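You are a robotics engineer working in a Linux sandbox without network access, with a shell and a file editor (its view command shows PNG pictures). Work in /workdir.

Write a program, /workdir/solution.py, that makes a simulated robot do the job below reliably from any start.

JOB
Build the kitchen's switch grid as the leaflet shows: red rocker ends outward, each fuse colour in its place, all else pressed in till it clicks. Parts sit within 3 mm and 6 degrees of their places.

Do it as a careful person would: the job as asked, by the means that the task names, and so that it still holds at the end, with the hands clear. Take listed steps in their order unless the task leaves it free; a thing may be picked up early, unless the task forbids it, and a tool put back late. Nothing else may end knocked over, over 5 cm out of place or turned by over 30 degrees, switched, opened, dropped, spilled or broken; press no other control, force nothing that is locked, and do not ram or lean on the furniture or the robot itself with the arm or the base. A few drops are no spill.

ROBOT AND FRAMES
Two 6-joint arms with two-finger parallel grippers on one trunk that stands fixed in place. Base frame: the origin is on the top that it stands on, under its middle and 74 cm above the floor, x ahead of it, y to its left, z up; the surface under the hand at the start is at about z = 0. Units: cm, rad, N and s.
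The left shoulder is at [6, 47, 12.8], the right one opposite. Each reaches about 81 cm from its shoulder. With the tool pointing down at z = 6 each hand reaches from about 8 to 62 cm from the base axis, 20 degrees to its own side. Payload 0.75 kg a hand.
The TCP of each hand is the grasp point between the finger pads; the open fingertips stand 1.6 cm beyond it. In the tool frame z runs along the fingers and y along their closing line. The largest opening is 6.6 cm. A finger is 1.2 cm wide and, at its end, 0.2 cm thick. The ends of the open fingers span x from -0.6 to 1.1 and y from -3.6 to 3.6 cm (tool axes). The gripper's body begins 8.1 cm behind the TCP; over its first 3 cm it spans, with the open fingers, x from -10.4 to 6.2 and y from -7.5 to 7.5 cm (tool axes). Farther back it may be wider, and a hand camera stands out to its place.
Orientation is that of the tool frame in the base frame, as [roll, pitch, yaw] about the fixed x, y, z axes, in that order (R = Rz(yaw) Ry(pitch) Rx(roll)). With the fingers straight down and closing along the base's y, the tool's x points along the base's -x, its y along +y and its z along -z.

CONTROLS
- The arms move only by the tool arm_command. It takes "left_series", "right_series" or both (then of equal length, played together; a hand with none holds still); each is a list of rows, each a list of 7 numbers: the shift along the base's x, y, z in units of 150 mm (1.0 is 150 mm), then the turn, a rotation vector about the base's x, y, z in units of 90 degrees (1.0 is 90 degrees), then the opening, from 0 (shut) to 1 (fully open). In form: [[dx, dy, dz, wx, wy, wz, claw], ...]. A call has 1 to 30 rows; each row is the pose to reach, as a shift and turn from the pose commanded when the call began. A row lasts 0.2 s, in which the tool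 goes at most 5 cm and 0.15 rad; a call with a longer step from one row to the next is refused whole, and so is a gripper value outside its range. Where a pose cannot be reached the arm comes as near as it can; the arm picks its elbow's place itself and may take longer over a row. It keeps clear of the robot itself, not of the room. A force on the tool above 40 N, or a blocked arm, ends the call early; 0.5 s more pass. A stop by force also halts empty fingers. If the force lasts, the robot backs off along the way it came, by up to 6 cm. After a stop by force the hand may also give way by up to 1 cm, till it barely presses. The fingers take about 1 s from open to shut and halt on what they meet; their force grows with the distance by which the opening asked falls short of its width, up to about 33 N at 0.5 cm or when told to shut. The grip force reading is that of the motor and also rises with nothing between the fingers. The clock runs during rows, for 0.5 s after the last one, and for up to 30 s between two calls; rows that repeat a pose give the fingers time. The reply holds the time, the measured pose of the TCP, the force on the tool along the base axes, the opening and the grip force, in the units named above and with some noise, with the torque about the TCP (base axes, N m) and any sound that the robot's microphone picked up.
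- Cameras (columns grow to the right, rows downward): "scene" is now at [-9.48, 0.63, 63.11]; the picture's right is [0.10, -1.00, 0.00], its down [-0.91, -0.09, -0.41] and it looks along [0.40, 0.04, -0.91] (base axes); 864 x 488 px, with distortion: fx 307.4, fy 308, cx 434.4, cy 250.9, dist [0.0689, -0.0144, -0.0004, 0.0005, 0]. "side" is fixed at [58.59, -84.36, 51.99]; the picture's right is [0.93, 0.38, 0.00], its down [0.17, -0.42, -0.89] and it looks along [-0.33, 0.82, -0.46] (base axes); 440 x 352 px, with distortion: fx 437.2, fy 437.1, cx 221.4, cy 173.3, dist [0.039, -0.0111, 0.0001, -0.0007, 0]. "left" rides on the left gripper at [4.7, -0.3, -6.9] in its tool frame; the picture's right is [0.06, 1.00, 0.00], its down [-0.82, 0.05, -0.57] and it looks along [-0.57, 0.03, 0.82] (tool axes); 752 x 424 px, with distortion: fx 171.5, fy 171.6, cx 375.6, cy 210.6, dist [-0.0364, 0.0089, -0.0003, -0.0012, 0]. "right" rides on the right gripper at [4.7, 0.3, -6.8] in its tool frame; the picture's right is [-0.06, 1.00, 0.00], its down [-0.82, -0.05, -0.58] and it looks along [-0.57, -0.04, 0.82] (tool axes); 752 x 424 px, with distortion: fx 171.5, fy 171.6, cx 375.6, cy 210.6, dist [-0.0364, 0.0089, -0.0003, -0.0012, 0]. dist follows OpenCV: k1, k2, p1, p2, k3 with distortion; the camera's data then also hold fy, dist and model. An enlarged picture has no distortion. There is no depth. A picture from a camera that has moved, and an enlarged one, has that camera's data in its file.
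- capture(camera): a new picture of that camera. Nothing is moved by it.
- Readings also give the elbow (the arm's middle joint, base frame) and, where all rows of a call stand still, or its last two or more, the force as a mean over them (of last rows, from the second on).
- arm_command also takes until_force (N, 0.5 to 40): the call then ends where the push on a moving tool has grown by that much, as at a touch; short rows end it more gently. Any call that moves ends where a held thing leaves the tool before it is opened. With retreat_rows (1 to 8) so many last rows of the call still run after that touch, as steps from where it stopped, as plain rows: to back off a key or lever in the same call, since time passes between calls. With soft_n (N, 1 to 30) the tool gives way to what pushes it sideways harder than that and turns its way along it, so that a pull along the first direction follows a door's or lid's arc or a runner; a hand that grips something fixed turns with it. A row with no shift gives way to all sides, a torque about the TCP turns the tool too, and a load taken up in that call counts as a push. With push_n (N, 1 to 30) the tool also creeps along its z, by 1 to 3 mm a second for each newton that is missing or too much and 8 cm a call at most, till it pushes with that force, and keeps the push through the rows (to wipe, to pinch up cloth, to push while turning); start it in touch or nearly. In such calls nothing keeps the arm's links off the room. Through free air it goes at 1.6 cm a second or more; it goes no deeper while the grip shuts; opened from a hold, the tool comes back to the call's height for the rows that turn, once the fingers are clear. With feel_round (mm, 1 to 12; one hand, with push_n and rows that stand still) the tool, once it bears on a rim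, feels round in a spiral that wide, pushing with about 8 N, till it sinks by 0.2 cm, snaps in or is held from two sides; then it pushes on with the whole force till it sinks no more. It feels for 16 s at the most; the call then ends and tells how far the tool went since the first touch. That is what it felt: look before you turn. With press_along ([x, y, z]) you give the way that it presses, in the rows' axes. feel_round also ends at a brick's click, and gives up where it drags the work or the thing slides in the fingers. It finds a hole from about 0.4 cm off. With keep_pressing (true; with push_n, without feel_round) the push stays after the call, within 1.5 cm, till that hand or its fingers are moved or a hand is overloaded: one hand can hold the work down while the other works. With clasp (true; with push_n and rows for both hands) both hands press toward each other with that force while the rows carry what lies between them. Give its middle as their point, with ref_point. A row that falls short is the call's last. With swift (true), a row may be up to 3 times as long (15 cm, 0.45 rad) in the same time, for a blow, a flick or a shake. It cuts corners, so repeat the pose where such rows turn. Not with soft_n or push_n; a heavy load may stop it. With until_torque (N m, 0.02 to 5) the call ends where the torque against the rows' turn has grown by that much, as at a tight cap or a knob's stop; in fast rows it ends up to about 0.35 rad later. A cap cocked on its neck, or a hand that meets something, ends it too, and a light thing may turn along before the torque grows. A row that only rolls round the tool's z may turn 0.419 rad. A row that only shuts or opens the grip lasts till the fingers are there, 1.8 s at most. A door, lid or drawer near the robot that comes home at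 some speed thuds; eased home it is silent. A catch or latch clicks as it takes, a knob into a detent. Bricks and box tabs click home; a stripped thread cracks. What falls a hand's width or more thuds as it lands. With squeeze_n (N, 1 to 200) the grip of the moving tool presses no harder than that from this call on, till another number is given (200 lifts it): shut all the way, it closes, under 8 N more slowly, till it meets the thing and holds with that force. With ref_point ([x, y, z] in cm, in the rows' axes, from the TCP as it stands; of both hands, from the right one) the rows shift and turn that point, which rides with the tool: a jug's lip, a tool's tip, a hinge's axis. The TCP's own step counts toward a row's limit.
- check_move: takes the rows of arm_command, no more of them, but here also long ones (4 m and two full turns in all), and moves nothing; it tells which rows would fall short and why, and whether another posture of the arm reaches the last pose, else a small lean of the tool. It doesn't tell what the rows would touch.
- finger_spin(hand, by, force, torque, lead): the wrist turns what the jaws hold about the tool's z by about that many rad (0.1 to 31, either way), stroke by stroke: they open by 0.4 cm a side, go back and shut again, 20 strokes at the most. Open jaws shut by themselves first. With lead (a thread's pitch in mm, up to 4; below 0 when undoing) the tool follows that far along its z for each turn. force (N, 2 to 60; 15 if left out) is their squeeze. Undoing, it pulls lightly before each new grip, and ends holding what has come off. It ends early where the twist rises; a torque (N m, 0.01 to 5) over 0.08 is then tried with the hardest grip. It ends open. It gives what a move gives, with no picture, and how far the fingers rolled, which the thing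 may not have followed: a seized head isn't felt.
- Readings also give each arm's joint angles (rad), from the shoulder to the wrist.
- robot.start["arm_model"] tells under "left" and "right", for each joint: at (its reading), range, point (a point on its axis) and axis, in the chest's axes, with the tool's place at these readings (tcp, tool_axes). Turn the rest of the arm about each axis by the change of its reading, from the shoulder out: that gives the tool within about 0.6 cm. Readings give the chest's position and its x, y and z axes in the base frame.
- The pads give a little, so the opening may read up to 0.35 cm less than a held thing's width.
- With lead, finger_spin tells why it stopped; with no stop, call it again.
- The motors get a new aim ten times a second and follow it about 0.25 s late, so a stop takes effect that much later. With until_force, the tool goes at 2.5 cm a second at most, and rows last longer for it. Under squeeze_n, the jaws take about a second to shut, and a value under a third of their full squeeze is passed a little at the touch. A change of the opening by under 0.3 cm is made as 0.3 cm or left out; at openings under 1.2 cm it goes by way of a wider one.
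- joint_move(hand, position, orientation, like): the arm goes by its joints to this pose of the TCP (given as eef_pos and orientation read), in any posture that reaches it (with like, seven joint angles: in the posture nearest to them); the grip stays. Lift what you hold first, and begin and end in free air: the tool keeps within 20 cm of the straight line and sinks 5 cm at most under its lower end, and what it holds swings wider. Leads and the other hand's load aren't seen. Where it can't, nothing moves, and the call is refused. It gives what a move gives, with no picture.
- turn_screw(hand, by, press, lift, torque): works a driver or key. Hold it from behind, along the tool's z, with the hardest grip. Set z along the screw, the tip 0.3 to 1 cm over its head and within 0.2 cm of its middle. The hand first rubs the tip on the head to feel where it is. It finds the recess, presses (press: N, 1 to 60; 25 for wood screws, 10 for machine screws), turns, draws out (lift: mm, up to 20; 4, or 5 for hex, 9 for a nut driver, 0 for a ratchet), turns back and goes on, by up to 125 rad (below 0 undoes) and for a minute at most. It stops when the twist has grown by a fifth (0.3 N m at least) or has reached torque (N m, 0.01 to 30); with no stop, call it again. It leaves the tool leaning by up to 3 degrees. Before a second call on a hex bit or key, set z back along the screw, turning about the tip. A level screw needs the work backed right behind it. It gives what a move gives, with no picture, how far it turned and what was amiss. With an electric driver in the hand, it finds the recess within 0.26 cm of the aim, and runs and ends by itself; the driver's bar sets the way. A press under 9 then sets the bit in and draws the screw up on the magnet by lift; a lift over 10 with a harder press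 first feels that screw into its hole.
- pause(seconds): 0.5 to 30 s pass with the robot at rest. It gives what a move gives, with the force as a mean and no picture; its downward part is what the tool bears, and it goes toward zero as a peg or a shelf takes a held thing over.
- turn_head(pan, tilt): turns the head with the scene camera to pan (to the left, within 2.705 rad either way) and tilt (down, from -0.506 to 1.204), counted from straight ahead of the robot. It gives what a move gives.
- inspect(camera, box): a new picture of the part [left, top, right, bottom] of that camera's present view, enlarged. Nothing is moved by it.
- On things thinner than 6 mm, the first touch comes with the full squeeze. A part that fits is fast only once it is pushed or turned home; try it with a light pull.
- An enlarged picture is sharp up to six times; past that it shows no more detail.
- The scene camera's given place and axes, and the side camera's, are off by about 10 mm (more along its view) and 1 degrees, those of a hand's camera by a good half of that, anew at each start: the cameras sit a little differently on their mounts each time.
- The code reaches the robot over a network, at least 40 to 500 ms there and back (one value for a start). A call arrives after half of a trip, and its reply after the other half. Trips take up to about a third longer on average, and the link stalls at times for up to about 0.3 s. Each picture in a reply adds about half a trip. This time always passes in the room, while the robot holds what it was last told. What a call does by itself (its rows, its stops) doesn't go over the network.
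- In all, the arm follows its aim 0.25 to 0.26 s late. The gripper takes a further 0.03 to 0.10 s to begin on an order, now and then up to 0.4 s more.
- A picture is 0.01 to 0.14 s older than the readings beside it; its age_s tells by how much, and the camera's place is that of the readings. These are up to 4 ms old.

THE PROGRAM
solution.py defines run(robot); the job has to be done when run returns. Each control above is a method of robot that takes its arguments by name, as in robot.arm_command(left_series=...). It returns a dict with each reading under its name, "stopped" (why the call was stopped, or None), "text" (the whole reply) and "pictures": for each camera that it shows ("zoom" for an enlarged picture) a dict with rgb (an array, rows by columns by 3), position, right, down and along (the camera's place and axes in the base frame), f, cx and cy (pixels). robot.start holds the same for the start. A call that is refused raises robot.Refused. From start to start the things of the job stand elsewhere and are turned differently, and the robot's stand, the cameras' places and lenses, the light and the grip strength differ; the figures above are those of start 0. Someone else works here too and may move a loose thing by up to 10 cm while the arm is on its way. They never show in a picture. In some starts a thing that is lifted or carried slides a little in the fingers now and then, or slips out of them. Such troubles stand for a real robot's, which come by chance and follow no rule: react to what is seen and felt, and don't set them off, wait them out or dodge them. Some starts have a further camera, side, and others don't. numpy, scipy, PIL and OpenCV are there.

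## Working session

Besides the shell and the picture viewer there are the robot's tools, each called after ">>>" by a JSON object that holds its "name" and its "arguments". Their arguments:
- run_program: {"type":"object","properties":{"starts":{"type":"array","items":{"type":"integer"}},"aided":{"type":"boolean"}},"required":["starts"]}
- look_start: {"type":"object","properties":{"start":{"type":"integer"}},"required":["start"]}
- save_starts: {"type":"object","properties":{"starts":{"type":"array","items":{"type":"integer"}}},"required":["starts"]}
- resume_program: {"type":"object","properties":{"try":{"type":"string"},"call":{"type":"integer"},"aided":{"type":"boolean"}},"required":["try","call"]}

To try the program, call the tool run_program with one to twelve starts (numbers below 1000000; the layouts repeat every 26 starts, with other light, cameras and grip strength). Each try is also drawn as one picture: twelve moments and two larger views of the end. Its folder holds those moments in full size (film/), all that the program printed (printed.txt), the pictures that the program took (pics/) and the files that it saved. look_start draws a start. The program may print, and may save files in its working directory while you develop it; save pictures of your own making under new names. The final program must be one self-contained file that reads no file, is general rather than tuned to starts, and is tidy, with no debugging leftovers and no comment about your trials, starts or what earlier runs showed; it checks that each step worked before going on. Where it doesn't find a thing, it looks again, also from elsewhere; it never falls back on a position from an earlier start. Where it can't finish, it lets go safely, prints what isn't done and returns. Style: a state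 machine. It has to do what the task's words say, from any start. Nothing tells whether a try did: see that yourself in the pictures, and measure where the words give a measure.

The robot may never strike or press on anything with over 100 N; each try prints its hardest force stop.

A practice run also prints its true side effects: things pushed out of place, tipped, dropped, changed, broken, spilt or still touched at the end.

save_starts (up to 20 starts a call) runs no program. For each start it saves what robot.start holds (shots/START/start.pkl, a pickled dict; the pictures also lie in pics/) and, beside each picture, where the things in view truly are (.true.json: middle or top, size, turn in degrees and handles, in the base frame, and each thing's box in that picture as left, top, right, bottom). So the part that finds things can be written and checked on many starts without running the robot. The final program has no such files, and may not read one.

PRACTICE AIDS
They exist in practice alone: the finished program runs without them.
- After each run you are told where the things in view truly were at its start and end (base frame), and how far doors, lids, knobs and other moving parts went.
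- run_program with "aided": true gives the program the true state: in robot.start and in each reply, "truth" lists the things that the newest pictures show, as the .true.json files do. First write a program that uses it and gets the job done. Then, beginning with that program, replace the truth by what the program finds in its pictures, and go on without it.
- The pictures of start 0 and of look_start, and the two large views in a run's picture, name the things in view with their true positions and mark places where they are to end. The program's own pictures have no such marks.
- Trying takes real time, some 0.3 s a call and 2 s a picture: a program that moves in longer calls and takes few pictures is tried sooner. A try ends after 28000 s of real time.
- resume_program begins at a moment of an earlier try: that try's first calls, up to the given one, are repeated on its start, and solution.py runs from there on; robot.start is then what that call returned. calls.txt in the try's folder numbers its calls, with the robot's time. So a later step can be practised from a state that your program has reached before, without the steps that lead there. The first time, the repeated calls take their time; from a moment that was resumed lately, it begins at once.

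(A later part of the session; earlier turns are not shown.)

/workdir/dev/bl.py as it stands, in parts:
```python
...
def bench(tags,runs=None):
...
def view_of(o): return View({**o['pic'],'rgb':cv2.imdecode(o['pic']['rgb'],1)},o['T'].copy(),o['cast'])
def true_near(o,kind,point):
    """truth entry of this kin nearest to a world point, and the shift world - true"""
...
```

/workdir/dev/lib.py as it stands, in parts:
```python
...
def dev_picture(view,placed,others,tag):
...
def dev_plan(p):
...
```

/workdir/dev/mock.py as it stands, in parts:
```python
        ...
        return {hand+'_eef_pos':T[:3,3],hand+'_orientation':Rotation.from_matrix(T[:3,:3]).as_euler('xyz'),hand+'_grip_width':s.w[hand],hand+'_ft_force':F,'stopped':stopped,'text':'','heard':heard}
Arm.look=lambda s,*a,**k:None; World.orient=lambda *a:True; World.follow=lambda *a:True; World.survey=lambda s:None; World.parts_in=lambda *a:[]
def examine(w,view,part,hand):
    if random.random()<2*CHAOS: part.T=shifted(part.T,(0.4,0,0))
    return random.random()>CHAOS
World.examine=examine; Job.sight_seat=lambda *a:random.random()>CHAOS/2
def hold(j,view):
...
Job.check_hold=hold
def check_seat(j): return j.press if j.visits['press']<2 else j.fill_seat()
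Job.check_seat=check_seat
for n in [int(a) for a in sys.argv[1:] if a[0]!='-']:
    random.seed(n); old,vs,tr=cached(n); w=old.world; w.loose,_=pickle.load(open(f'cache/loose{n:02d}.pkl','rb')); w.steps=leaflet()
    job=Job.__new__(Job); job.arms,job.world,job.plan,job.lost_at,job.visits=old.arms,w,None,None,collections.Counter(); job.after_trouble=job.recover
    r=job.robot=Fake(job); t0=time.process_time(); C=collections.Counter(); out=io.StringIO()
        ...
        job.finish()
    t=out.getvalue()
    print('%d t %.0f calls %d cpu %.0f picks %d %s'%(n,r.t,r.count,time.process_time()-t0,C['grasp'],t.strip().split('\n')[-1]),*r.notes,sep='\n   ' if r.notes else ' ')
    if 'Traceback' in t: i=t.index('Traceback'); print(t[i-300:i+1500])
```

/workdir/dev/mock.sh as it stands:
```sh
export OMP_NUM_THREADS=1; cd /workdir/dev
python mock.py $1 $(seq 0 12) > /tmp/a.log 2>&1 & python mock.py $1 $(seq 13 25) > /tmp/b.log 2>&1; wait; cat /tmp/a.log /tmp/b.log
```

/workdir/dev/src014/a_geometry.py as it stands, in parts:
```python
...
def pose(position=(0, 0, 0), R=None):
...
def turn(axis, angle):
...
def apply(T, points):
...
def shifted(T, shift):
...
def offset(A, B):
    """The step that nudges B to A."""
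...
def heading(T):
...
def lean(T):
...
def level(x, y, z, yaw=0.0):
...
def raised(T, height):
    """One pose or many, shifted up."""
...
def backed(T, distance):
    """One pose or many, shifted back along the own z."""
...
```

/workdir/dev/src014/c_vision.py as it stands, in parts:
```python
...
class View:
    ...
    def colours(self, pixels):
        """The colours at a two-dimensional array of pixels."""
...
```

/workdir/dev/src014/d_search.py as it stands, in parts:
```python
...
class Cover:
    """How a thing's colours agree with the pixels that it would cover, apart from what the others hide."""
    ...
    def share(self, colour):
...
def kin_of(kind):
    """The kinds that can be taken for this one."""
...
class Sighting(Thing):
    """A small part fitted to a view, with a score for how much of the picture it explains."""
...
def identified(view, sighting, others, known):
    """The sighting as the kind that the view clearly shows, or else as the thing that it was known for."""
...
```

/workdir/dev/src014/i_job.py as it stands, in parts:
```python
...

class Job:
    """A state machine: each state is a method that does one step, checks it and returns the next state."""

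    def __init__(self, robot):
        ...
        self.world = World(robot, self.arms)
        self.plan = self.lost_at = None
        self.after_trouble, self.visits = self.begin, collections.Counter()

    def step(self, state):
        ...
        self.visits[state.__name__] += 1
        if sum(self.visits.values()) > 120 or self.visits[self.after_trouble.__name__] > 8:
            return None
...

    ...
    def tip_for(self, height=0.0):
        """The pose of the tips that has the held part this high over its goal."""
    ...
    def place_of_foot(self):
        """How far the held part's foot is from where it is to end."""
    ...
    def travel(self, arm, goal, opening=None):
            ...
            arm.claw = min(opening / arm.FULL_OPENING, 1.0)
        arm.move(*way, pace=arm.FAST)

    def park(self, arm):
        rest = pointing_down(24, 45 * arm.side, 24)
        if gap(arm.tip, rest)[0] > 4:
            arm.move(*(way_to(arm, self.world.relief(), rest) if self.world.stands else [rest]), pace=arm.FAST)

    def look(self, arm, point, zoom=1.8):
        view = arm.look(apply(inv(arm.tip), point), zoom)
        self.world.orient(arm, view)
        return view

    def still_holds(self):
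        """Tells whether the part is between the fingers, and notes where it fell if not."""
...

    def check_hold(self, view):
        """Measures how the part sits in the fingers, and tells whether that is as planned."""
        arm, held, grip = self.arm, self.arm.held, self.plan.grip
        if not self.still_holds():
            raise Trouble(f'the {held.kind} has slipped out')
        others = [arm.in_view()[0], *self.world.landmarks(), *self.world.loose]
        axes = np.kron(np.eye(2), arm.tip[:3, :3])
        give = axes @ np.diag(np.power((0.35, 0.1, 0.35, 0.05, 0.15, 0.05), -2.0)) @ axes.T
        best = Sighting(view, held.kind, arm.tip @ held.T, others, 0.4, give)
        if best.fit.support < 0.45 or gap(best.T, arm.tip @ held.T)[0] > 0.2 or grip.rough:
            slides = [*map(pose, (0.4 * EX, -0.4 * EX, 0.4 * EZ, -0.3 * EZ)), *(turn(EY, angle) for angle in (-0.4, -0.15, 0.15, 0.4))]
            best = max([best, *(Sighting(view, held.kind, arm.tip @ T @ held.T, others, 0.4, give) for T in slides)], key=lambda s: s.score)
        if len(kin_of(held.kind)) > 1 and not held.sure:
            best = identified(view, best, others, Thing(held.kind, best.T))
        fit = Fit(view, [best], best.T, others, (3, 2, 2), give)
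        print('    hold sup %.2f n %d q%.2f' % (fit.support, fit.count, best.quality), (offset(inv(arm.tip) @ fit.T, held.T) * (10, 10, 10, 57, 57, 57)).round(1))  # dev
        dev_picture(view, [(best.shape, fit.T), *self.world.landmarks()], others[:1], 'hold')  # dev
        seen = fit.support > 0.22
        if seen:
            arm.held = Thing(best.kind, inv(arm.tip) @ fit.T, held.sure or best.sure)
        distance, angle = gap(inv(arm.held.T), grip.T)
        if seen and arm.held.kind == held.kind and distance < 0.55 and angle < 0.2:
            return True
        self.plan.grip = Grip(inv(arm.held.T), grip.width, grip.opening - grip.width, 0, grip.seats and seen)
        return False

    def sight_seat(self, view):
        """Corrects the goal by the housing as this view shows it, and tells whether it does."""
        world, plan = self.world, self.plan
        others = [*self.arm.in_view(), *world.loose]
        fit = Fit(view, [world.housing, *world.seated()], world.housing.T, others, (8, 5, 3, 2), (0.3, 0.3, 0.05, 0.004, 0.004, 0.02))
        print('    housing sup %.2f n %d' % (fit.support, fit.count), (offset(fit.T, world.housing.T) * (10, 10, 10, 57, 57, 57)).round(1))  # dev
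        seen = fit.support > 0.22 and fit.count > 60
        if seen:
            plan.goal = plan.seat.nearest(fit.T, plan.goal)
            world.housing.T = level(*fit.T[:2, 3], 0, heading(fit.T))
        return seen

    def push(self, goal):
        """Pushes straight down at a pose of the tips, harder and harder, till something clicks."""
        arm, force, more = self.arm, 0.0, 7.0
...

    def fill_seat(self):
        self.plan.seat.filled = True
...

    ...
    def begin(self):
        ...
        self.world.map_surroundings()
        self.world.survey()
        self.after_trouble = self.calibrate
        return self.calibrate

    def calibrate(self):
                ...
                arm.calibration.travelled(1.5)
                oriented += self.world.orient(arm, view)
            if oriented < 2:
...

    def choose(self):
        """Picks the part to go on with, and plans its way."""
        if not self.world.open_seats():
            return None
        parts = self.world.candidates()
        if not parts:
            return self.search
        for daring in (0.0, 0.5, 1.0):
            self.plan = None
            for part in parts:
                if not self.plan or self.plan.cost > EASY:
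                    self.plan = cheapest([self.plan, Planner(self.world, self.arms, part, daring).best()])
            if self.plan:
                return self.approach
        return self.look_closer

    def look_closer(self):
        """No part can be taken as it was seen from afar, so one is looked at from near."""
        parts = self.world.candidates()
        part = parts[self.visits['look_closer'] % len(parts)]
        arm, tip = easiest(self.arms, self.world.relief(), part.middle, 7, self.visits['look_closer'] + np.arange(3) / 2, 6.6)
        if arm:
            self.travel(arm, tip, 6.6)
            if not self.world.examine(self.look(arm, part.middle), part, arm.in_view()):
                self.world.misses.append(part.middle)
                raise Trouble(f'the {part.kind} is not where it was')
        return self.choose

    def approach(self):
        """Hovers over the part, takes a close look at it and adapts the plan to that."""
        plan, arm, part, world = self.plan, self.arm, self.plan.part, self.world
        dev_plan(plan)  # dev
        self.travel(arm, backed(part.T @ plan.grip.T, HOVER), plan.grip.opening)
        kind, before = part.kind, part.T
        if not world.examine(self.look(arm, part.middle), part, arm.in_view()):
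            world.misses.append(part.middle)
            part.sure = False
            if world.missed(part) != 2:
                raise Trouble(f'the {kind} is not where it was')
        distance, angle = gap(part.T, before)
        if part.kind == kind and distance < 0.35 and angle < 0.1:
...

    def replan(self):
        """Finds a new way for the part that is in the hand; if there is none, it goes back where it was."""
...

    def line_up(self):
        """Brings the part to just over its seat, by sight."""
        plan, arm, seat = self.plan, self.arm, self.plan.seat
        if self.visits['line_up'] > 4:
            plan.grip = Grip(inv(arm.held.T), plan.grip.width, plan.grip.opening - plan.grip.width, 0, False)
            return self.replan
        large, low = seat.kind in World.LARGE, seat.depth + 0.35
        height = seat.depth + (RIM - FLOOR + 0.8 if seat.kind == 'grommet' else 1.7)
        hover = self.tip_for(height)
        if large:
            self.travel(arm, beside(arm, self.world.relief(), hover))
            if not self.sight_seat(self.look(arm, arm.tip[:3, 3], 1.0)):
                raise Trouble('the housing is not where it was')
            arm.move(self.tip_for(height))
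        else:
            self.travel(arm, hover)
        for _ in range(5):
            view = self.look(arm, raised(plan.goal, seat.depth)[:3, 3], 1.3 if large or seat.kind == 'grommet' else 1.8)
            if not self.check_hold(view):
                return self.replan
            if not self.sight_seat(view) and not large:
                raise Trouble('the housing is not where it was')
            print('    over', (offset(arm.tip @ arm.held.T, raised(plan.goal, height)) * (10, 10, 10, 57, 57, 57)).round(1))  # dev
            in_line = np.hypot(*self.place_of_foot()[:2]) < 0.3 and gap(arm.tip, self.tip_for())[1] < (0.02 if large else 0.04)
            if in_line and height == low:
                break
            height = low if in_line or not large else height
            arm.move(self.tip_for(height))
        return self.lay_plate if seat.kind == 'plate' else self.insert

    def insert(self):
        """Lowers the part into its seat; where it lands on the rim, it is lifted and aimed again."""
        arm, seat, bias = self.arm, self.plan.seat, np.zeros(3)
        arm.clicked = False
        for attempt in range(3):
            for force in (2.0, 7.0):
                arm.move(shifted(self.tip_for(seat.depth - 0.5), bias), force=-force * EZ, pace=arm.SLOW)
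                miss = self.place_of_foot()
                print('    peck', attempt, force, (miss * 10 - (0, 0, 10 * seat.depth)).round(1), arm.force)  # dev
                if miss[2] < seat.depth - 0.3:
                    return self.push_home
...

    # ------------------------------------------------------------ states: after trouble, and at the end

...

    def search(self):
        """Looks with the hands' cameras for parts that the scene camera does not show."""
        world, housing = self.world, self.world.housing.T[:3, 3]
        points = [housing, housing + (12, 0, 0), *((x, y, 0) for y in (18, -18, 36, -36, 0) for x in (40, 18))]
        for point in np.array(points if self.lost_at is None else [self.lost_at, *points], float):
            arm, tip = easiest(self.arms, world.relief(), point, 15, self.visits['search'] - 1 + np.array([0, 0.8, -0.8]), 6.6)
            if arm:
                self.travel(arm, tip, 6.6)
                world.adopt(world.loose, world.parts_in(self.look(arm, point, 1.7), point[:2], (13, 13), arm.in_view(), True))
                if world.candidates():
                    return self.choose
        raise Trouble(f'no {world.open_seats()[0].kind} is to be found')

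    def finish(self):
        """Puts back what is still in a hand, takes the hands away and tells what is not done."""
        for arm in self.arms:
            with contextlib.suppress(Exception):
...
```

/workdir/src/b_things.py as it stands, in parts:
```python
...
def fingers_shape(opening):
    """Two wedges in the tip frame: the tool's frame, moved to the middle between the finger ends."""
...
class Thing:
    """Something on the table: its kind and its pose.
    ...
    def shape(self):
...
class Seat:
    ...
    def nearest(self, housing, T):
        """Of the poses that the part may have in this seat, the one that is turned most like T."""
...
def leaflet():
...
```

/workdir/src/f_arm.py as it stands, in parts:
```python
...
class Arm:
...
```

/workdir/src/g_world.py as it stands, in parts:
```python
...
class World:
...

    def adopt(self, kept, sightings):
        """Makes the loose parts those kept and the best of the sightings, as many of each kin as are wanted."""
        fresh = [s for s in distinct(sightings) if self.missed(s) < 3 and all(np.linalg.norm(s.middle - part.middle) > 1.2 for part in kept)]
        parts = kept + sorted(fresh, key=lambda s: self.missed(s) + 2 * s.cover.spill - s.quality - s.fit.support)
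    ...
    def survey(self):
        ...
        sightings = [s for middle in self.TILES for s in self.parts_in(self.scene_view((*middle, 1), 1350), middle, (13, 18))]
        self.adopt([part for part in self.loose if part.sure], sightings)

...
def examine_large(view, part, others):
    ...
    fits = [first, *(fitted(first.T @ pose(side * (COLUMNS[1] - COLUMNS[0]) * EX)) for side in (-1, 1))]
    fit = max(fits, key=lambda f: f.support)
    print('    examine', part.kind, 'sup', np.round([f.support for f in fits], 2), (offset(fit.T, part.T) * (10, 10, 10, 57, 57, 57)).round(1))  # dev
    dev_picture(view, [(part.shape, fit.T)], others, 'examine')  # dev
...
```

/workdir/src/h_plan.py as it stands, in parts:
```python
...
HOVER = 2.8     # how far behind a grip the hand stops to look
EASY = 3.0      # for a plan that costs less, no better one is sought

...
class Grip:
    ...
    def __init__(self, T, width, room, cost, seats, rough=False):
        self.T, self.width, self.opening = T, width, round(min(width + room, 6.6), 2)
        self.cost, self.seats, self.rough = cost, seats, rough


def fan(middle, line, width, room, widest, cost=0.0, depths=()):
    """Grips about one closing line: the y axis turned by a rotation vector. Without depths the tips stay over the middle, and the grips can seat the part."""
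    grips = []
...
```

```bash
cd /workdir; python - <<'EOF'
s=open('src/i_job.py').read()
def between(a,b,new):
    global s
    i=s.index(a); j=s.index(b,i); s=s[:i]+new+s[j:]
def rep(a,b):
    global s
    assert s.count(a)==1,(s.count(a),a); s=s.replace(a,b)

rep('''class Job:
''','''HOUSING_PLAY = np.diag([0.3, 0.3, 0.02, 0.002, 0.002, 0.02]) ** 2
IN_FINGERS = np.array([0.2, 0.07, 0.2, 0.02, 0.04, 0.02])     # how far a part may sit from where it was gripped
SLIDES = [*(pose(way * axis) for axis in (EX, EZ) for way in (-0.35, 0.35)), *(turn(EY, angle) for angle in (-0.35, -0.15, 0.15, 0.35))]
DITHER = 0.12 * np.array([0 * EX, 0 * EX, 0 * EX, EX, EY, -EX, -EY])


class Job:
''')
rep("self.plan = self.lost_at = None\n        self.after_trouble, self.visits","self.plan = self.lost_at = self.gripped = None\n        self.after_trouble, self.visits")
rep("if sum(self.visits.values()) > 120 or self.visits[self.after_trouble.__name__] > 8:","if sum(self.visits.values()) > 200 or self.visits[self.after_trouble.__name__] > 12:")
rep('''        arm.move(*way, pace=arm.FAST)

    def park''','''        try:
            arm.move(*way, pace=arm.FAST)
        except Trouble:
            self.world.fumbles.append(goal)
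            raise

    def park''')
rep("        self.world.orient(arm, view)\n        return view\n","        self.world.orient(arm, view, self.world.landmarks())\n        return view\n")
between("    def check_hold(self, view):","    def fill_seat(self):",'''    def check_hold(self, view):
        """Measures how the part sits in the fingers, and tells whether that is as planned."""
        arm, held, grip = self.arm, self.arm.held, self.plan.grip
        if not self.still_holds():
            raise Trouble(f'the {held.kind} has slipped out')
        others = [arm.in_view()[0], *self.world.landmarks(), *self.world.loose]
        axes = np.kron(np.eye(2), arm.tip[:3, :3])
        give = axes @ np.diag(IN_FINGERS ** -2) @ axes.T

        def fitted(T):
            return Fit(view, [(held.shape, arm.tip @ T)], arm.tip @ T, others, (9, 6, 3, 2), give, 500)

        fit = fitted(self.gripped)
        first = fit.support  # dev
        if fit.support < 0.45 or gap(fit.T, arm.tip @ self.gripped)[1] > 0.04:
            slid = max((fitted(slide @ self.gripped) for slide in SLIDES), key=lambda f: f.support)
            if slid.support > 1.2 * fit.support + 0.05:
                fit = fitted(inv(arm.tip) @ slid.T)
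                self.gripped = inv(arm.tip) @ fit.T
        print('    hold sup %.2f (%.2f) n %d' % (fit.support, first, fit.count), (offset(inv(arm.tip) @ fit.T, held.T) * (10, 10, 10, 57, 57, 57)).round(1))  # dev
        dev_picture(view, [(held.shape, fit.T), *self.world.landmarks()], others[:1], 'hold')  # dev
        seen = fit.support > (0.1 if held.kind in FUSES else 0.19)
        if seen:
            arm.held = Thing(held.kind, inv(arm.tip) @ fit.T, held.sure)
        if seen and len(kin_of(held.kind)) > 1 and not held.sure:
            known = identified(view, Sighting(view, held.kind, fit.T, others, 0.2, 4 * give), others, Thing(held.kind, fit.T))
            if known.kind != held.kind or gap(known.T, fit.T)[1] > 1:
                self.gripped = inv(arm.tip) @ known.T
                arm.held = Thing(known.kind, self.gripped)
            arm.held.sure = known.sure
        distance, angle = gap(inv(arm.held.T), grip.T)
        if seen and arm.held.kind == held.kind and distance < 0.55 and angle < 0.2:
            return True
        self.plan.grip = grip.changed(inv(arm.held.T), seen and inv(arm.held.T)[2, 2] < -0.75)
        return False

    def sight_seat(self, view):
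        """Corrects the goal by the housing as this view shows it, and tells whether it does."""
        world, plan = self.world, self.plan
        if plan.seat.kind in World.LARGE:
            world.orient(self.arm, view, [thing for thing in world.large.values() if thing is not world.housing])
        motion = world.orient(self.arm, view, [world.housing, *world.seated()], HOUSING_PLAY)
        if motion is not None:
            T = motion @ world.housing.T
            print('    housing', (offset(T, world.housing.T) * (10, 10, 10, 57, 57, 57)).round(1))  # dev
            plan.goal, world.housing.T = plan.seat.nearest(T, plan.goal), level(*T[:2, 3], 0, heading(T))
        return motion is not None

    def seat_view(self, height):
        """A view of the point this high over the goal, wide enough to show the housing too."""
        point, kind = apply(inv(self.arm.tip), raised(self.plan.goal, height)[:3, 3]), self.plan.seat.kind
        return self.arm.look(point, 1.3 if kind in ('grommet', *World.LARGE) else 1.8)

    def peck(self, shift):
        """Lowers the part lightly onto its seat, and tells whether it enters."""
        arm, seat = self.arm, self.plan.seat
        for deeper in (0.5, 0.95):
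            arm.move(shifted(self.tip_for(seat.depth - deeper), shift), force=-2.0 * EZ, pace=arm.SLOW)
            *aside, height = self.place_of_foot()
            print('    peck', deeper, (self.place_of_foot() * 10 - (0, 0, 10 * seat.depth)).round(1), arm.force)  # dev
            if height < max(seat.depth - 0.5, seat.depth / 2):
                return True
            if arm.force[2] > 6 and np.hypot(*aside) > 0.12:
                break
        return False

    def push(self, goal, most):
        """Pushes straight down at a pose of the tips, harder and harder, till something clicks or goes amiss."""
        arm, force, more = self.arm, 0.0, 7.0
        with contextlib.suppress(Trouble):
            while not arm.clicked and more > 1.5 and force < most:
                force += more
                arm.move(goal, force=-force * EZ, pace=arm.SLOW)
                print('    push %d' % force, (offset(arm.tip, goal) * (10, 10, 10, 57, 57, 57)).round(1), arm.force, arm.width)  # dev
                *aside, height = offset(arm.tip, goal)[:3]
                if np.hypot(*aside) > 0.45 or not -0.5 < height < self.plan.seat.play + (0.3 if force > 10 else 0.7):
                    break
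                more = min(7.0, (most - np.linalg.norm(arm.force)) / 1.4)

    def let_go(self):
        """Opens the fingers as wide as there is room for, and draws them out."""
        arm, held = self.arm, self.arm.held
        relief = self.world.relief()
        if held.kind in World.LARGE:
            relief = Relief([(held.shape, arm.tip @ held.T)], relief.heights)
        openings = [round(min(arm.width + room, 6.6), 1) for room in (2.4, 1.6, 1.1, 0.7)]
        free = [opening for opening in openings if headroom(relief, arm.tip, finger_points(opening), 0.125) > -0.05]
        arm.held = None
        arm.move(arm.tip, arm.tip, (free + openings[-1:])[0], raised(backed(arm.tip, 1.0), 2.2), touching=True)

    def lower(self):
        """Brings the held part down to its goal on the table, and leaves it there."""
        plan, arm = self.plan, self.arm
        arm.move(self.tip_for(0.6))
        arm.move(self.tip_for(), force=-1.5 * EZ, pace=arm.SLOW)
        print('    down', (offset(arm.tip, self.tip_for()) * (10, 10, 10, 57, 57, 57)).round(1), arm.force)  # dev
        part = Thing(arm.held.kind, pose((*(arm.tip @ arm.held.T)[:2, 3], plan.goal[2, 3]), plan.goal[:3, :3]), arm.held.sure)
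        try:
            self.let_go()
        finally:
            self.world.add(part)

''')
rep("oriented += self.world.orient(arm, view)","oriented += self.world.orient(arm, view, self.world.landmarks()) is not None")
between("    def choose(self):","    def replan(self):",'''    def choose(self):
        """Picks the part to go on with, first one that lies on the housing, and plans its way."""
        if not self.world.open_seats():
            return None
        parts = self.world.candidates()
        if not parts:
            return self.search
        for group, daring in itertools.product((list(filter(self.world.on_housing, parts)), parts), (0.0, 0.5, 1.0)):
            self.plan = None
            for part in group:
                if not self.plan or self.plan.cost > EASY:
                    self.plan = cheapest([self.plan, Planner(self.world, self.arms, part, daring).best()])
            if self.plan:
                return self.approach
        return self.look_closer

    def look_closer(self):
        """Looks at a part from above, where it cannot be taken as it was seen from afar or is to be taken from the side."""
        plan, parts = self.plan, self.world.candidates()
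        if plan:
            part, arms, yaw = plan.part, [plan.arm], heading(plan.part.T @ plan.grip.T @ pose(R=DOWN))
        else:
            part, arms, yaw = parts[self.visits['look_closer'] % len(parts)], self.arms, self.visits['look_closer']
        yaws = yaw + self.world.missed(part) + np.array([0, 0.7, -0.7, 1.5, -1.5, 3])
        arm, tip = easiest(arms, self.world.relief(), part.middle, 5, yaws, 6.6)
        if arm:
            self.travel(arm, tip, 6.6)
            self.examine(arm, part)
        part.measured = True
        return self.rethink(part, None) if plan else self.choose

    def examine(self, arm, part):
        if not self.world.examine(self.look(arm, part.middle, 1.3 if part.kind in World.LARGE else 1.8), part, arm.in_view()):
            self.world.misses.append(part.middle)
            part.sure = part.measured = False
            raise Trouble(f'the {part.kind} is not where it was')

    def rethink(self, part, hovering):
        """Plans anew for a part that has been looked at, and returns the state to go on with."""
        if all(seat.kind != part.kind for seat in self.world.open_seats()):
            return self.choose
        self.plan = next(filter(None, (Planner(self.world, self.arms, part, daring).best(hovering) for daring in (0.0, 0.5, 1.0))), None)
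        return self.approach if self.plan else self.choose

    def approach(self):
        """Hovers over the part, takes a close look at it and adapts the plan to that."""
        plan, arm, part = self.plan, self.arm, self.plan.part
        dev_plan(plan)  # dev
        if steepness(part.T @ plan.grip.T) < STEEP and not part.measured:
            return self.look_closer
        self.travel(arm, backed(part.T @ plan.grip.T, HOVER), plan.grip.opening)
        kind, before = part.kind, part.T
        self.examine(arm, part)
        distance, angle = gap(part.T, before)
        if part.kind == kind and distance < 0.35 and angle < 0.1:
            return self.grasp
        if self.rethink(part, arm) == self.choose:
            return self.choose
        goal = part.T @ self.plan.grip.T
        if not hovers_at(self.arm, goal):
            if self.visits['approach'] < 4 * (self.visits['grasp'] + 1):
                return self.approach
            self.travel(self.arm, backed(goal, HOVER), self.plan.grip.opening)
        dev_plan(self.plan)  # dev
        return self.grasp

    def grasp(self):
        """Takes the part, and checks by the opening that it is held as meant."""
        plan, arm, part, grip = self.plan, self.arm, self.plan.part, self.plan.grip
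        goal, width = part.T @ grip.T, None
        self.world.fumbles.append(goal)
        part.measured = False
        arm.move(grip.opening, backed(goal, HOVER - 0.8))
        arm.move(backed(goal, OVERSHOOT))
        print('    landed', (offset(inv(goal) @ arm.tip, np.eye(4)) * (10, 10, 10, 57, 57, 57)).round(1), arm.force)  # dev
        for _ in range(2):
            aside, across, deeper = apply(inv(goal), arm.tip[:3, 3])
            if deeper > -0.5 and max(abs(aside) / 0.25, abs(across) / 0.35, -deeper / 0.18, deeper / 0.25) > 1:
                arm.correct(backed(goal, OVERSHOOT * (deeper > 0)))
                print('    again ', (offset(inv(goal) @ arm.tip, np.eye(4)) * (10, 10, 10, 57, 57, 57)).round(1), arm.force)  # dev
        if apply(inv(goal), arm.tip[:3, 3])[2] > -0.4:
            arm.move(0.0, hold=1)
            width = arm.width
            print('    width %.2f of %.2f' % (arm.width, grip.width), (offset(inv(goal) @ arm.tip, np.eye(4)) * (10, 10, 10, 57, 57, 57)).round(1))  # dev
        if width is None or not (0.7 if grip.rough else grip.width - 0.4) < width < grip.width + 0.3:
            part.sure = False
            arm.move(grip.opening, backed(arm.tip, HOVER), touching=True)
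            return self.choose
        self.world.fumbles.pop()
        self.world.remove(part)
        self.gripped = shifted(inv(grip.T), offset(inv(arm.tip) @ part.T, inv(grip.T))[:3] * (1, 0, 1))
        arm.held = Thing(part.kind, self.gripped, part.sure)
        self.visits['replan'] = self.visits['line_up'] = 0
        return self.line_up if plan.seat else self.set_down

''')
between("    def line_up(self):","    # ------------------------------------------------------------ states: after trouble",'''    def line_up(self):
        """Brings the part to just over its seat, stage by stage and by sight."""
        plan, arm, seat = self.plan, self.arm, self.plan.seat
        if self.visits['line_up'] > 4:
            plan.grip = plan.grip.changed(inv(arm.held.T), False)
            return self.replan
        large, stages = seat.kind in World.LARGE, list(seat.stages)
        if large:
            self.travel(arm, beside(arm, self.world.relief(), self.tip_for(stages[0])))
            if not self.sight_seat(arm.look((0, 0, 0), 1.0)):
                raise Trouble('the housing is not where it was')
            arm.move(self.tip_for(stages[0]))
        else:
            self.travel(arm, self.tip_for(stages[0]))
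        for looks in range(len(stages) + 3):
            view = self.seat_view(seat.depth)
            if not self.sight_seat(view) and not large and (looks == 0 or seat.kind != 'grommet'):
                raise Trouble('the housing is not where it was')
            if not self.check_hold(view):
                return self.replan
            print('    over', (offset(arm.tip @ arm.held.T, raised(plan.goal, stages[0])) * (10, 10, 10, 57, 57, 57)).round(1))  # dev
            in_line = np.hypot(*self.place_of_foot()[:2]) < 0.3 and gap(arm.tip, self.tip_for())[1] < (0.02 if large else 0.04)
            if in_line and len(stages) == 1:
                break
            if len(stages) > 1 and (in_line or not large or looks > 1):
                stages.pop(0)
            arm.move(self.tip_for(stages[0]))
        return self.lay_plate if seat.kind == 'plate' else self.insert

    def insert(self):
        """Lowers the part into its seat; where it lands on the rim, it is lifted and aimed again."""
        arm, seat, bias = self.arm, self.plan.seat, np.zeros(3)
        arm.clicked = False
        for dither, coming in zip(DITHER, np.roll(DITHER, -1, 0)):
            if self.peck(bias + dither):
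                return self.push_home
            bias -= 0.5 * (self.place_of_foot() - dither) * (1, 1, 0)
            arm.move(shifted(self.tip_for(seat.stages[-1]), bias + coming))
        if self.visits['line_up'] > 2:
            arm.feel_round(4, 8)
            print('    felt', (self.place_of_foot() * 10 - (0, 0, 10 * seat.depth)).round(1), arm.force)  # dev
            if self.place_of_foot()[2] < max(seat.depth - 0.5, seat.depth / 2):
                return self.push_home
            arm.move(raised(arm.tip, 1.0), touching=True)
        return self.line_up

    def push_home(self):
        """Pushes the part in with the fingers that hold it; only the fuse carriers go in without a click."""
        arm, seat = self.arm, self.plan.seat
        self.push(self.tip_for(), 7 if seat.kind in FUSES else 37)
        height = self.place_of_foot()[2]
        if not -0.45 < height < seat.play and not (arm.clicked and height < 1.0):
            arm.move(raised(arm.tip, max(seat.depth + 0.6 - height, 0.5)), touching=True)
            return self.line_up
        self.visits['press'] = 0
        self.let_go()
        return self.fill_seat() if arm.clicked else self.check_seat

    def lay_plate(self):
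        """The fingers reach through the plate's windows, so it is only started on the bezels and then let fall."""
        arm, seat, bias = self.arm, self.plan.seat, np.zeros(3)
        arm.clicked = False
        for _ in range(6):
            arm.move(shifted(self.tip_for(seat.depth - 0.45), bias), force=-2.0 * EZ, pace=arm.SLOW)
            print('    peck', (offset(arm.tip @ arm.held.T, raised(self.plan.goal, seat.depth)) * (10, 10, 10, 57, 57, 57)).round(1), arm.force)  # dev
            miss = self.place_of_foot() * (1, 1, 0)
            if np.linalg.norm(miss) < 0.09:
                break
            bias -= 0.5 * miss
            arm.move(shifted(self.tip_for(seat.stages[-1]), bias))
        if np.linalg.norm(miss) >= 0.09 or self.visits['lay_plate'] % 2 == 0:
            arm.feel_round(3, 8)
            print('    felt', (offset(arm.tip @ arm.held.T, raised(self.plan.goal, seat.depth)) * (10, 10, 10, 57, 57, 57)).round(1), arm.force)  # dev
        self.visits['press'] = 0
        self.let_go()
        return self.check_seat

    def check_seat(self):
        """Looks whether a part that has not clicked is in its seat, and if so how it is to go on."""
        plan, arm, seat, world = self.plan, self.arm, self.plan.seat, self.world
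        view = self.seat_view(0)
        self.sight_seat(view)
        others, spread = [*arm.in_view(), *world.landmarks()], (0.2, 0.2, 0.3, 0.04, 0.04, 0.04)
        part = max((Sighting(view, seat.kind, raised(plan.goal, height), others, 0.3, spread) for height in (0.1, 0.5, 0.9)), key=lambda s: s.score)
        step = offset(part.T, plan.goal)
        print('    seat sup %.2f q%.2f' % (part.fit.support, part.quality), (step * (10, 10, 10, 57, 57, 57)).round(1))  # dev
        dev_picture(view, [part], others, 'seat')  # dev
        seen = part.cover.share(FUSES[seat.kind]) > 0.35 if seat.kind in FUSES else part.fit.support > 0.2
        if not seen:
            self.lost_at = plan.goal[:3, 3] * (1, 1, 0)
            if seat.kind in World.LARGE:
                world.add(Thing(seat.kind, raised(plan.goal, seat.depth)))
            raise Trouble(f'the {seat.kind} is not in its seat')
        if np.hypot(*step[:2]) < 0.4 and step[2] < seat.play + 0.15 and lean(part.T) < 0.12:
            if seat.kind in FUSES or (self.visits['press'] >= 2 and self.visits['check_seat'] > 8):
                return self.fill_seat()
            if self.visits['press'] < 2:
                return self.press
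        world.add(Thing(seat.kind, part.T, True))
        return self.choose

    def press(self):
        """Presses the part home with the shut fingers, the second time as hard as the arm allows."""
        plan, arm, kind = self.plan, self.arm, self.plan.seat.kind
        point = {'switch': (0, -1.45, BEZEL_TOP), 'holder': (0, 1.08, BEZEL_TOP)}.get(kind, (0, 0, SHAPES[kind].high[2]))
        yaws = heading(plan.goal) + np.pi * (np.round((heading(arm.tip @ pose(R=DOWN)) - heading(plan.goal)) / np.pi) + np.arange(2))
        _, goal = easiest([arm], self.world.relief(), apply(plan.goal, point), 0, yaws, 0.0)
        goal = pose(apply(plan.goal, point), (arm.tip if goal is None else goal)[:3, :3])
        goal = raised(goal, 0.5 * abs(goal[2, 0]))
        arm.move(raised(arm.tip, 0.5), 0.0, raised(goal, 3.2))
        arm.settle(raised(goal, 1.3), 0.2)
        self.push(goal, 37 if self.visits['press'] < 2 else 48)
        arm.move(raised(arm.tip, 3.0), 4.0, touching=True)
        return self.fill_seat() if arm.clicked else self.check_seat

''')
rep('''        self.world.survey()
        return self.choose

    def search''','''        self.world.survey()
        return self.choose if self.lost_at is None else self.search

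    def search''')
between("    def search(self):","    def finish(self):",'''    def search(self):
        """Looks with the hands' cameras for parts that the scene camera does not show, first where one was lost."""
        world, housing = self.world, self.world.housing.T[:3, 3]
        points = [housing, housing + (12, 0, 0), *((x, y, 0) for y in (18, -18, 36, -36, 0) for x in (40, 18))]
        points, self.lost_at = points if self.lost_at is None else [self.lost_at, *points], None
        for point in np.array(points, float):
            arm, tip = easiest(self.arms, world.relief(), point, 15, self.visits['search'] - 1 + np.array([0, 0.8, -0.8, 3]), 6.6)
            if arm:
                self.travel(arm, tip, 6.6)
                world.adopt(world.parts_in(self.look(arm, point, 1.7), point[:2], (13, 13), arm.in_view(), True))
                if world.candidates():
                    return self.choose
        world.misses.clear()
        raise Trouble(f'no {world.open_seats()[0].kind} is to be found')

''')
open('src/i_job.py','w').write(s)

def edit(path,*pairs):
    s=open(path).read()
    for a,b in pairs:
        assert s.count(a)==1,(path,s.count(a),a)
        s=s.replace(a,b)
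    open(path,'w').write(s)
edit('src/h_plan.py',
('''        self.cost, self.seats, self.rough = cost, seats, rough
''','''        self.cost, self.seats, self.rough = cost, seats, rough

    def changed(self, T, seats):
        return Grip(T, self.width, self.opening - self.width, 0, self.seats and seats)
'''),
("EASY = 3.0 ","OVERSHOOT = 0.12    # how much deeper than they are aimed the fingers tend to land\nEASY = 3.0 "))
edit('src/g_world.py',
('''    def adopt(self, kept, sightings):
        """Makes the loose parts those kept and the best of the sightings, as many of each kin as are wanted."""
        fresh = [s for s in distinct(sightings) if''','''    def adopt(self, sightings):
        """Keeps the loose parts that are sure, and adds the best sightings, old or new, till each kin has as many as are wanted."""
        kept = [part for part in self.loose if part.sure or not isinstance(part, Sighting)]
        sightings = sightings + [part for part in self.loose if part not in kept]
        fresh = [s for s in distinct(sightings) if'''),
('''        self.adopt([part for part in self.loose if part.sure], sightings)''','''        self.loose = [part for part in self.loose if part.sure]
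        self.adopt(sightings)'''))
EOF
cd dev; cat > q2.py <<'EOF'
from bl import *
import io,contextlib
for o in bench(['examine']):
    if o['part'].kind not in World.LARGE: continue
    v=view_of(o); part=Thing(o['part'].kind,o['part'].T.copy()); tip=o['tip']
    others=[(fingers_shape(round(o['width'],2)),tip),*[t for k,t in o['large'].items() if k!=part.kind],*o['seated'],*o['loose']]
    t,sh=true_near(o,part.kind,part.middle); print(o['run'][-2:],o['call'],end=' ')
    examine_large(v,part,others)
    if t: print('         err',(10*(part.middle-t['centre']-sh)).round(1))
EOF
OMP_NUM_THREADS=1 python q2.py
```

```text
54 81     examine frame sup [0.55 0.44 0.52] [ 0.1  0.  -0.   0.   0.1  0. ]
         err [-0.2  2.3  0. ]
54 101     examine frame sup [0.48 0.37 0.44] [ 0.   0.1 -0.1 -0.1 -0.  -0. ]
         err [ 0.3 -0.6  0.6]
54 1113     examine plate sup [0.51 0.34 0.32] [-0.1  0.2  0.6 -0.5  0.2 -0. ]
58 115     examine frame sup [0.54 0.28 0.46] [ 0.1  0.  -0.   0.1  0.1  0.1]
         err [-3.9  1.2  0. ]
58 642     examine plate sup [0.54 0.35 0.36] [ 0.1  0.  -0.  -0.1  0.2 -0. ]
58 679     examine plate sup [0.45 0.34 0.31] [ 2.6  1.4 -0.7  0.2 -0.2  0.1]
58 713     examine plate sup [0.47 0.35 0.27] [ 0.1  0.3  0.3  0.  -0.   0. ]
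60 66     examine frame sup [0.57 0.53 0.41] [ 0.1 -0.  -0.   0.   0.1  0. ]
         err [ 2.9 -0.2  0. ]
60 104     examine frame sup [0.45 0.54 0.34] [ 0.2 28.  -0.1  0.  -0.  -0. ]
         err [ 2.9 -0.5 -0. ]
60 142     examine frame sup [0.42 0.52 0.31] [ 0.4 28.1 -0.1  0.1  0.1 -0. ]
         err [ 1.8 -0.3 -0.1]
60 184     examine frame sup [0.21 0.21 0.19] [ 0.8 29.7  0.1  0.1 -0.1 -0.1]
         err [  0.8 -40.5  -0.1]
60 197     examine frame sup [0.53 0.35 0.26] [-0.1  0.   0.2 -0.  -0.1  0. ]
         err [ 3.7  0.9 -0.8]
60 226     examine frame sup [0.42 0.4  0.32] [ 5.   0.  -0.1  0.2 -3.9 -0. ]
         err [-0.2  0.3 -0.2]
64 59     examine frame sup [0.52 0.48 0.37] [ 0. -0.  0.  0. -0.  0.]
         err [ 3.  -1.5  0.1]
```

```bash
cd /workdir/dev; cat > q2.py <<'EOF'
from bl import *
for o in bench(['examine']):
    if o['part'].kind not in World.LARGE: continue
    v=view_of(o); part=Thing(o['part'].kind,o['part'].T.copy()); tip=o['tip']
    others=[(fingers_shape(round(o['width'],2)),tip),*[t for k,t in o['large'].items() if k!=part.kind],*o['seated'],*o['loose']]
    fitted=lambda T:Fit(v, [(part.shape, T)], T, others, (16, 10, 6, 3, 2, 2), (0.5, 0.5, 0.3, 0.03, 0.03, 0.05))
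    first=fitted(part.T); fits=[first,*(fitted(first.T@pose(s*2.8*EX)) for s in (-1,1))]
    cs=[Cover(v,Thing(part.kind,f.T),others,60) for f in fits]
    print(o['run'][-2:],o['call'],part.kind,*['| sup %.2f share %.2f gain %.0f spill %.2f'%(f.support,c.share(part.shape.colours[0]),c.gain,c.spill) for f,c in zip(fits,cs)])
EOF
OMP_NUM_THREADS=1 python q2.py
```

```text
54 81 frame | sup 0.55 share 0.94 gain 83 spill 0.05 | sup 0.44 share 0.74 gain 53 spill 0.16 | sup 0.52 share 0.90 gain 65 spill 0.15
54 101 frame | sup 0.48 share 0.92 gain 79 spill 0.04 | sup 0.37 share 0.73 gain 46 spill 0.12 | sup 0.44 share 0.89 gain 64 spill 0.13
54 1113 plate | sup 0.51 share 0.95 gain 100 spill 0.01 | sup 0.34 share 0.69 gain 36 spill 0.27 | sup 0.32 share 0.71 gain 45 spill 0.16
58 115 frame | sup 0.54 share 0.91 gain 85 spill 0.05 | sup 0.28 share 0.67 gain 37 spill 0.18 | sup 0.46 share 0.88 gain 53 spill 0.16
58 642 plate | sup 0.54 share 0.93 gain 94 spill 0.01 | sup 0.35 share 0.70 gain 39 spill 0.21 | sup 0.36 share 0.67 gain 31 spill 0.22
58 679 plate | sup 0.45 share 0.98 gain 105 spill 0.13 | sup 0.34 share 0.83 gain 63 spill 0.28 | sup 0.31 share 0.80 gain 61 spill 0.27
58 713 plate | sup 0.47 share 0.98 gain 94 spill 0.10 | sup 0.35 share 0.81 gain 57 spill 0.23 | sup 0.27 share 0.80 gain 51 spill 0.28
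60 66 frame | sup 0.57 share 0.95 gain 74 spill 0.04 | sup 0.53 share 0.88 gain 58 spill 0.17 | sup 0.41 share 0.74 gain 52 spill 0.16
60 104 frame | sup 0.45 share 0.83 gain 54 spill 0.06 | sup 0.54 share 0.92 gain 64 spill 0.05 | sup 0.34 share 0.69 gain 38 spill 0.16
60 142 frame | sup 0.42 share 0.83 gain 51 spill 0.06 | sup 0.52 share 0.93 gain 63 spill 0.05 | sup 0.31 share 0.69 gain 39 spill 0.15
60 184 frame | sup 0.21 share 0.67 gain 23 spill 0.17 | sup 0.21 share 0.71 gain 28 spill 0.18 | sup 0.19 share 0.63 gain 24 spill 0.23
60 197 frame | sup 0.53 share 0.94 gain 99 spill 0.15 | sup 0.35 share 0.76 gain 38 spill 0.24 | sup 0.26 share 0.65 gain 22 spill 0.42
60 226 frame | sup 0.42 share 0.99 gain 87 spill 0.13 | sup 0.40 share 0.99 gain 76 spill 0.08 | sup 0.32 share 0.96 gain 102 spill 0.12
64 59 frame | sup 0.52 share 0.94 gain 69 spill 0.04 | sup 0.48 share 0.88 gain 53 spill 0.17 | sup 0.37 share 0.74 gain 56 spill 0.14
```

```bash
cd /workdir; python - <<'EOF'
def edit(path,*pairs):
    s=open(path).read()
    for a,b in pairs:
        assert s.count(a)==1,(path,s.count(a),a)
        s=s.replace(a,b)
    open(path,'w').write(s)
edit('src/g_world.py',("fit = max(fits, key=lambda f: f.support)\n    print('    examine'","fit = max(fits, key=lambda f: f.support + Cover(view, Thing(part.kind, f.T), others, 60).share(part.shape.colours[0]))\n    print('    examine'"))
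edit('dev/mock.py',
("World.orient=lambda *a:True","World.orient=lambda *a:np.eye(4)"),
("    return random.random()>CHAOS\nWorld.examine","    part.measured=True\n    return random.random()>CHAOS\nWorld.examine"),
("def check_seat(j): return j.press if j.visits['press']<2 else j.fill_seat()","def check_seat(j): return j.press if j.visits['press']<2 and j.plan.seat.kind not in FUSES else j.fill_seat()"),
("w.steps=leaflet()\n","w.steps=leaflet(); w.robot_parts=[(ARM_BASE,T) for _,T in w.robot_parts[:2]]+w.robot_parts[2:]\n    for t in [*w.loose,*w.large.values()]: t.measured=False\n"),
("World.parts_in=lambda *a:[]","World.parts_in=lambda *a:[]; World.adopt=lambda *a:None"),
("t=out.getvalue()\n","t=out.getvalue(); open(f'/tmp/mock{n}.txt','w').write(t)\n"),
("picks %d %s'%(n,r.t,r.count,time.process_time()-t0,C['grasp'],","picks %d looks %d %s'%(n,r.t,r.count,time.process_time()-t0,C['grasp'],C['look_closer'],"))
EOF
time bash dev/mock.sh
```

```text
0 t 594 calls 380 cpu 11 picks 29 looks 1 the switch grid is built
1 t 603 calls 385 cpu 12 picks 27 looks 0 the switch grid is built
2 t 552 calls 363 cpu 9 picks 26 looks 0 the switch grid is built
3 t 515 calls 318 cpu 8 picks 22 looks 2 the switch grid is built
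4 t 641 calls 402 cpu 12 picks 30 looks 1 the switch grid is built
5 t 543 calls 353 cpu 7 picks 25 looks 0 the switch grid is built
6 t 488 calls 310 cpu 7 picks 21 looks 0 the switch grid is built
7 t 657 calls 409 cpu 16 picks 30 looks 2 the switch grid is built
8 t 496 calls 324 cpu 7 picks 22 looks 0 the switch grid is built
9 t 612 calls 388 cpu 11 picks 28 looks 0 the switch grid is built
10 t 547 calls 351 cpu 8 picks 24 looks 1 the switch grid is built
11 t 599 calls 381 cpu 11 picks 27 looks 2 the switch grid is built
12 t 553 calls 356 cpu 8 picks 25 looks 0 the switch grid is built
13 t 596 calls 390 cpu 11 picks 28 looks 0 the switch grid is built
14 t 505 calls 320 cpu 8 picks 22 looks 1 the switch grid is built
15 t 400 calls 246 cpu 45 picks 9 looks 100 not in place: switch, holder, holder, holder, holder, brown fuse, red fuse, brown fuse, black fuse, plate
   185 look_closer HIT 0.0 at [19.6 46.1  6. ][20. 44.  9.][20. 46.  6.]
16 t 708 calls 430 cpu 18 picks 33 looks 1 the switch grid is built
17 t 531 calls 335 cpu 7 picks 22 looks 0 the switch grid is built
18 t 624 calls 390 cpu 11 picks 29 looks 0 the switch grid is built
19 t 544 calls 350 cpu 9 picks 25 looks 1 the switch grid is built
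20 t 642 calls 407 cpu 11 picks 30 looks 0 the switch grid is built
21 t 715 calls 445 cpu 21 picks 37 looks 1 the switch grid is built
22 t 590 calls 372 cpu 9 picks 27 looks 0 the switch grid is built
23 t 615 calls 389 cpu 12 picks 28 looks 0 the switch grid is built
24 t 607 calls 383 cpu 13 picks 29 looks 0 the switch grid is built
25 t 646 calls 405 cpu 12 picks 30 looks 0 the switch grid is built
real	3m14.617s
user	5m20.297s
sys	0m2.979s
```

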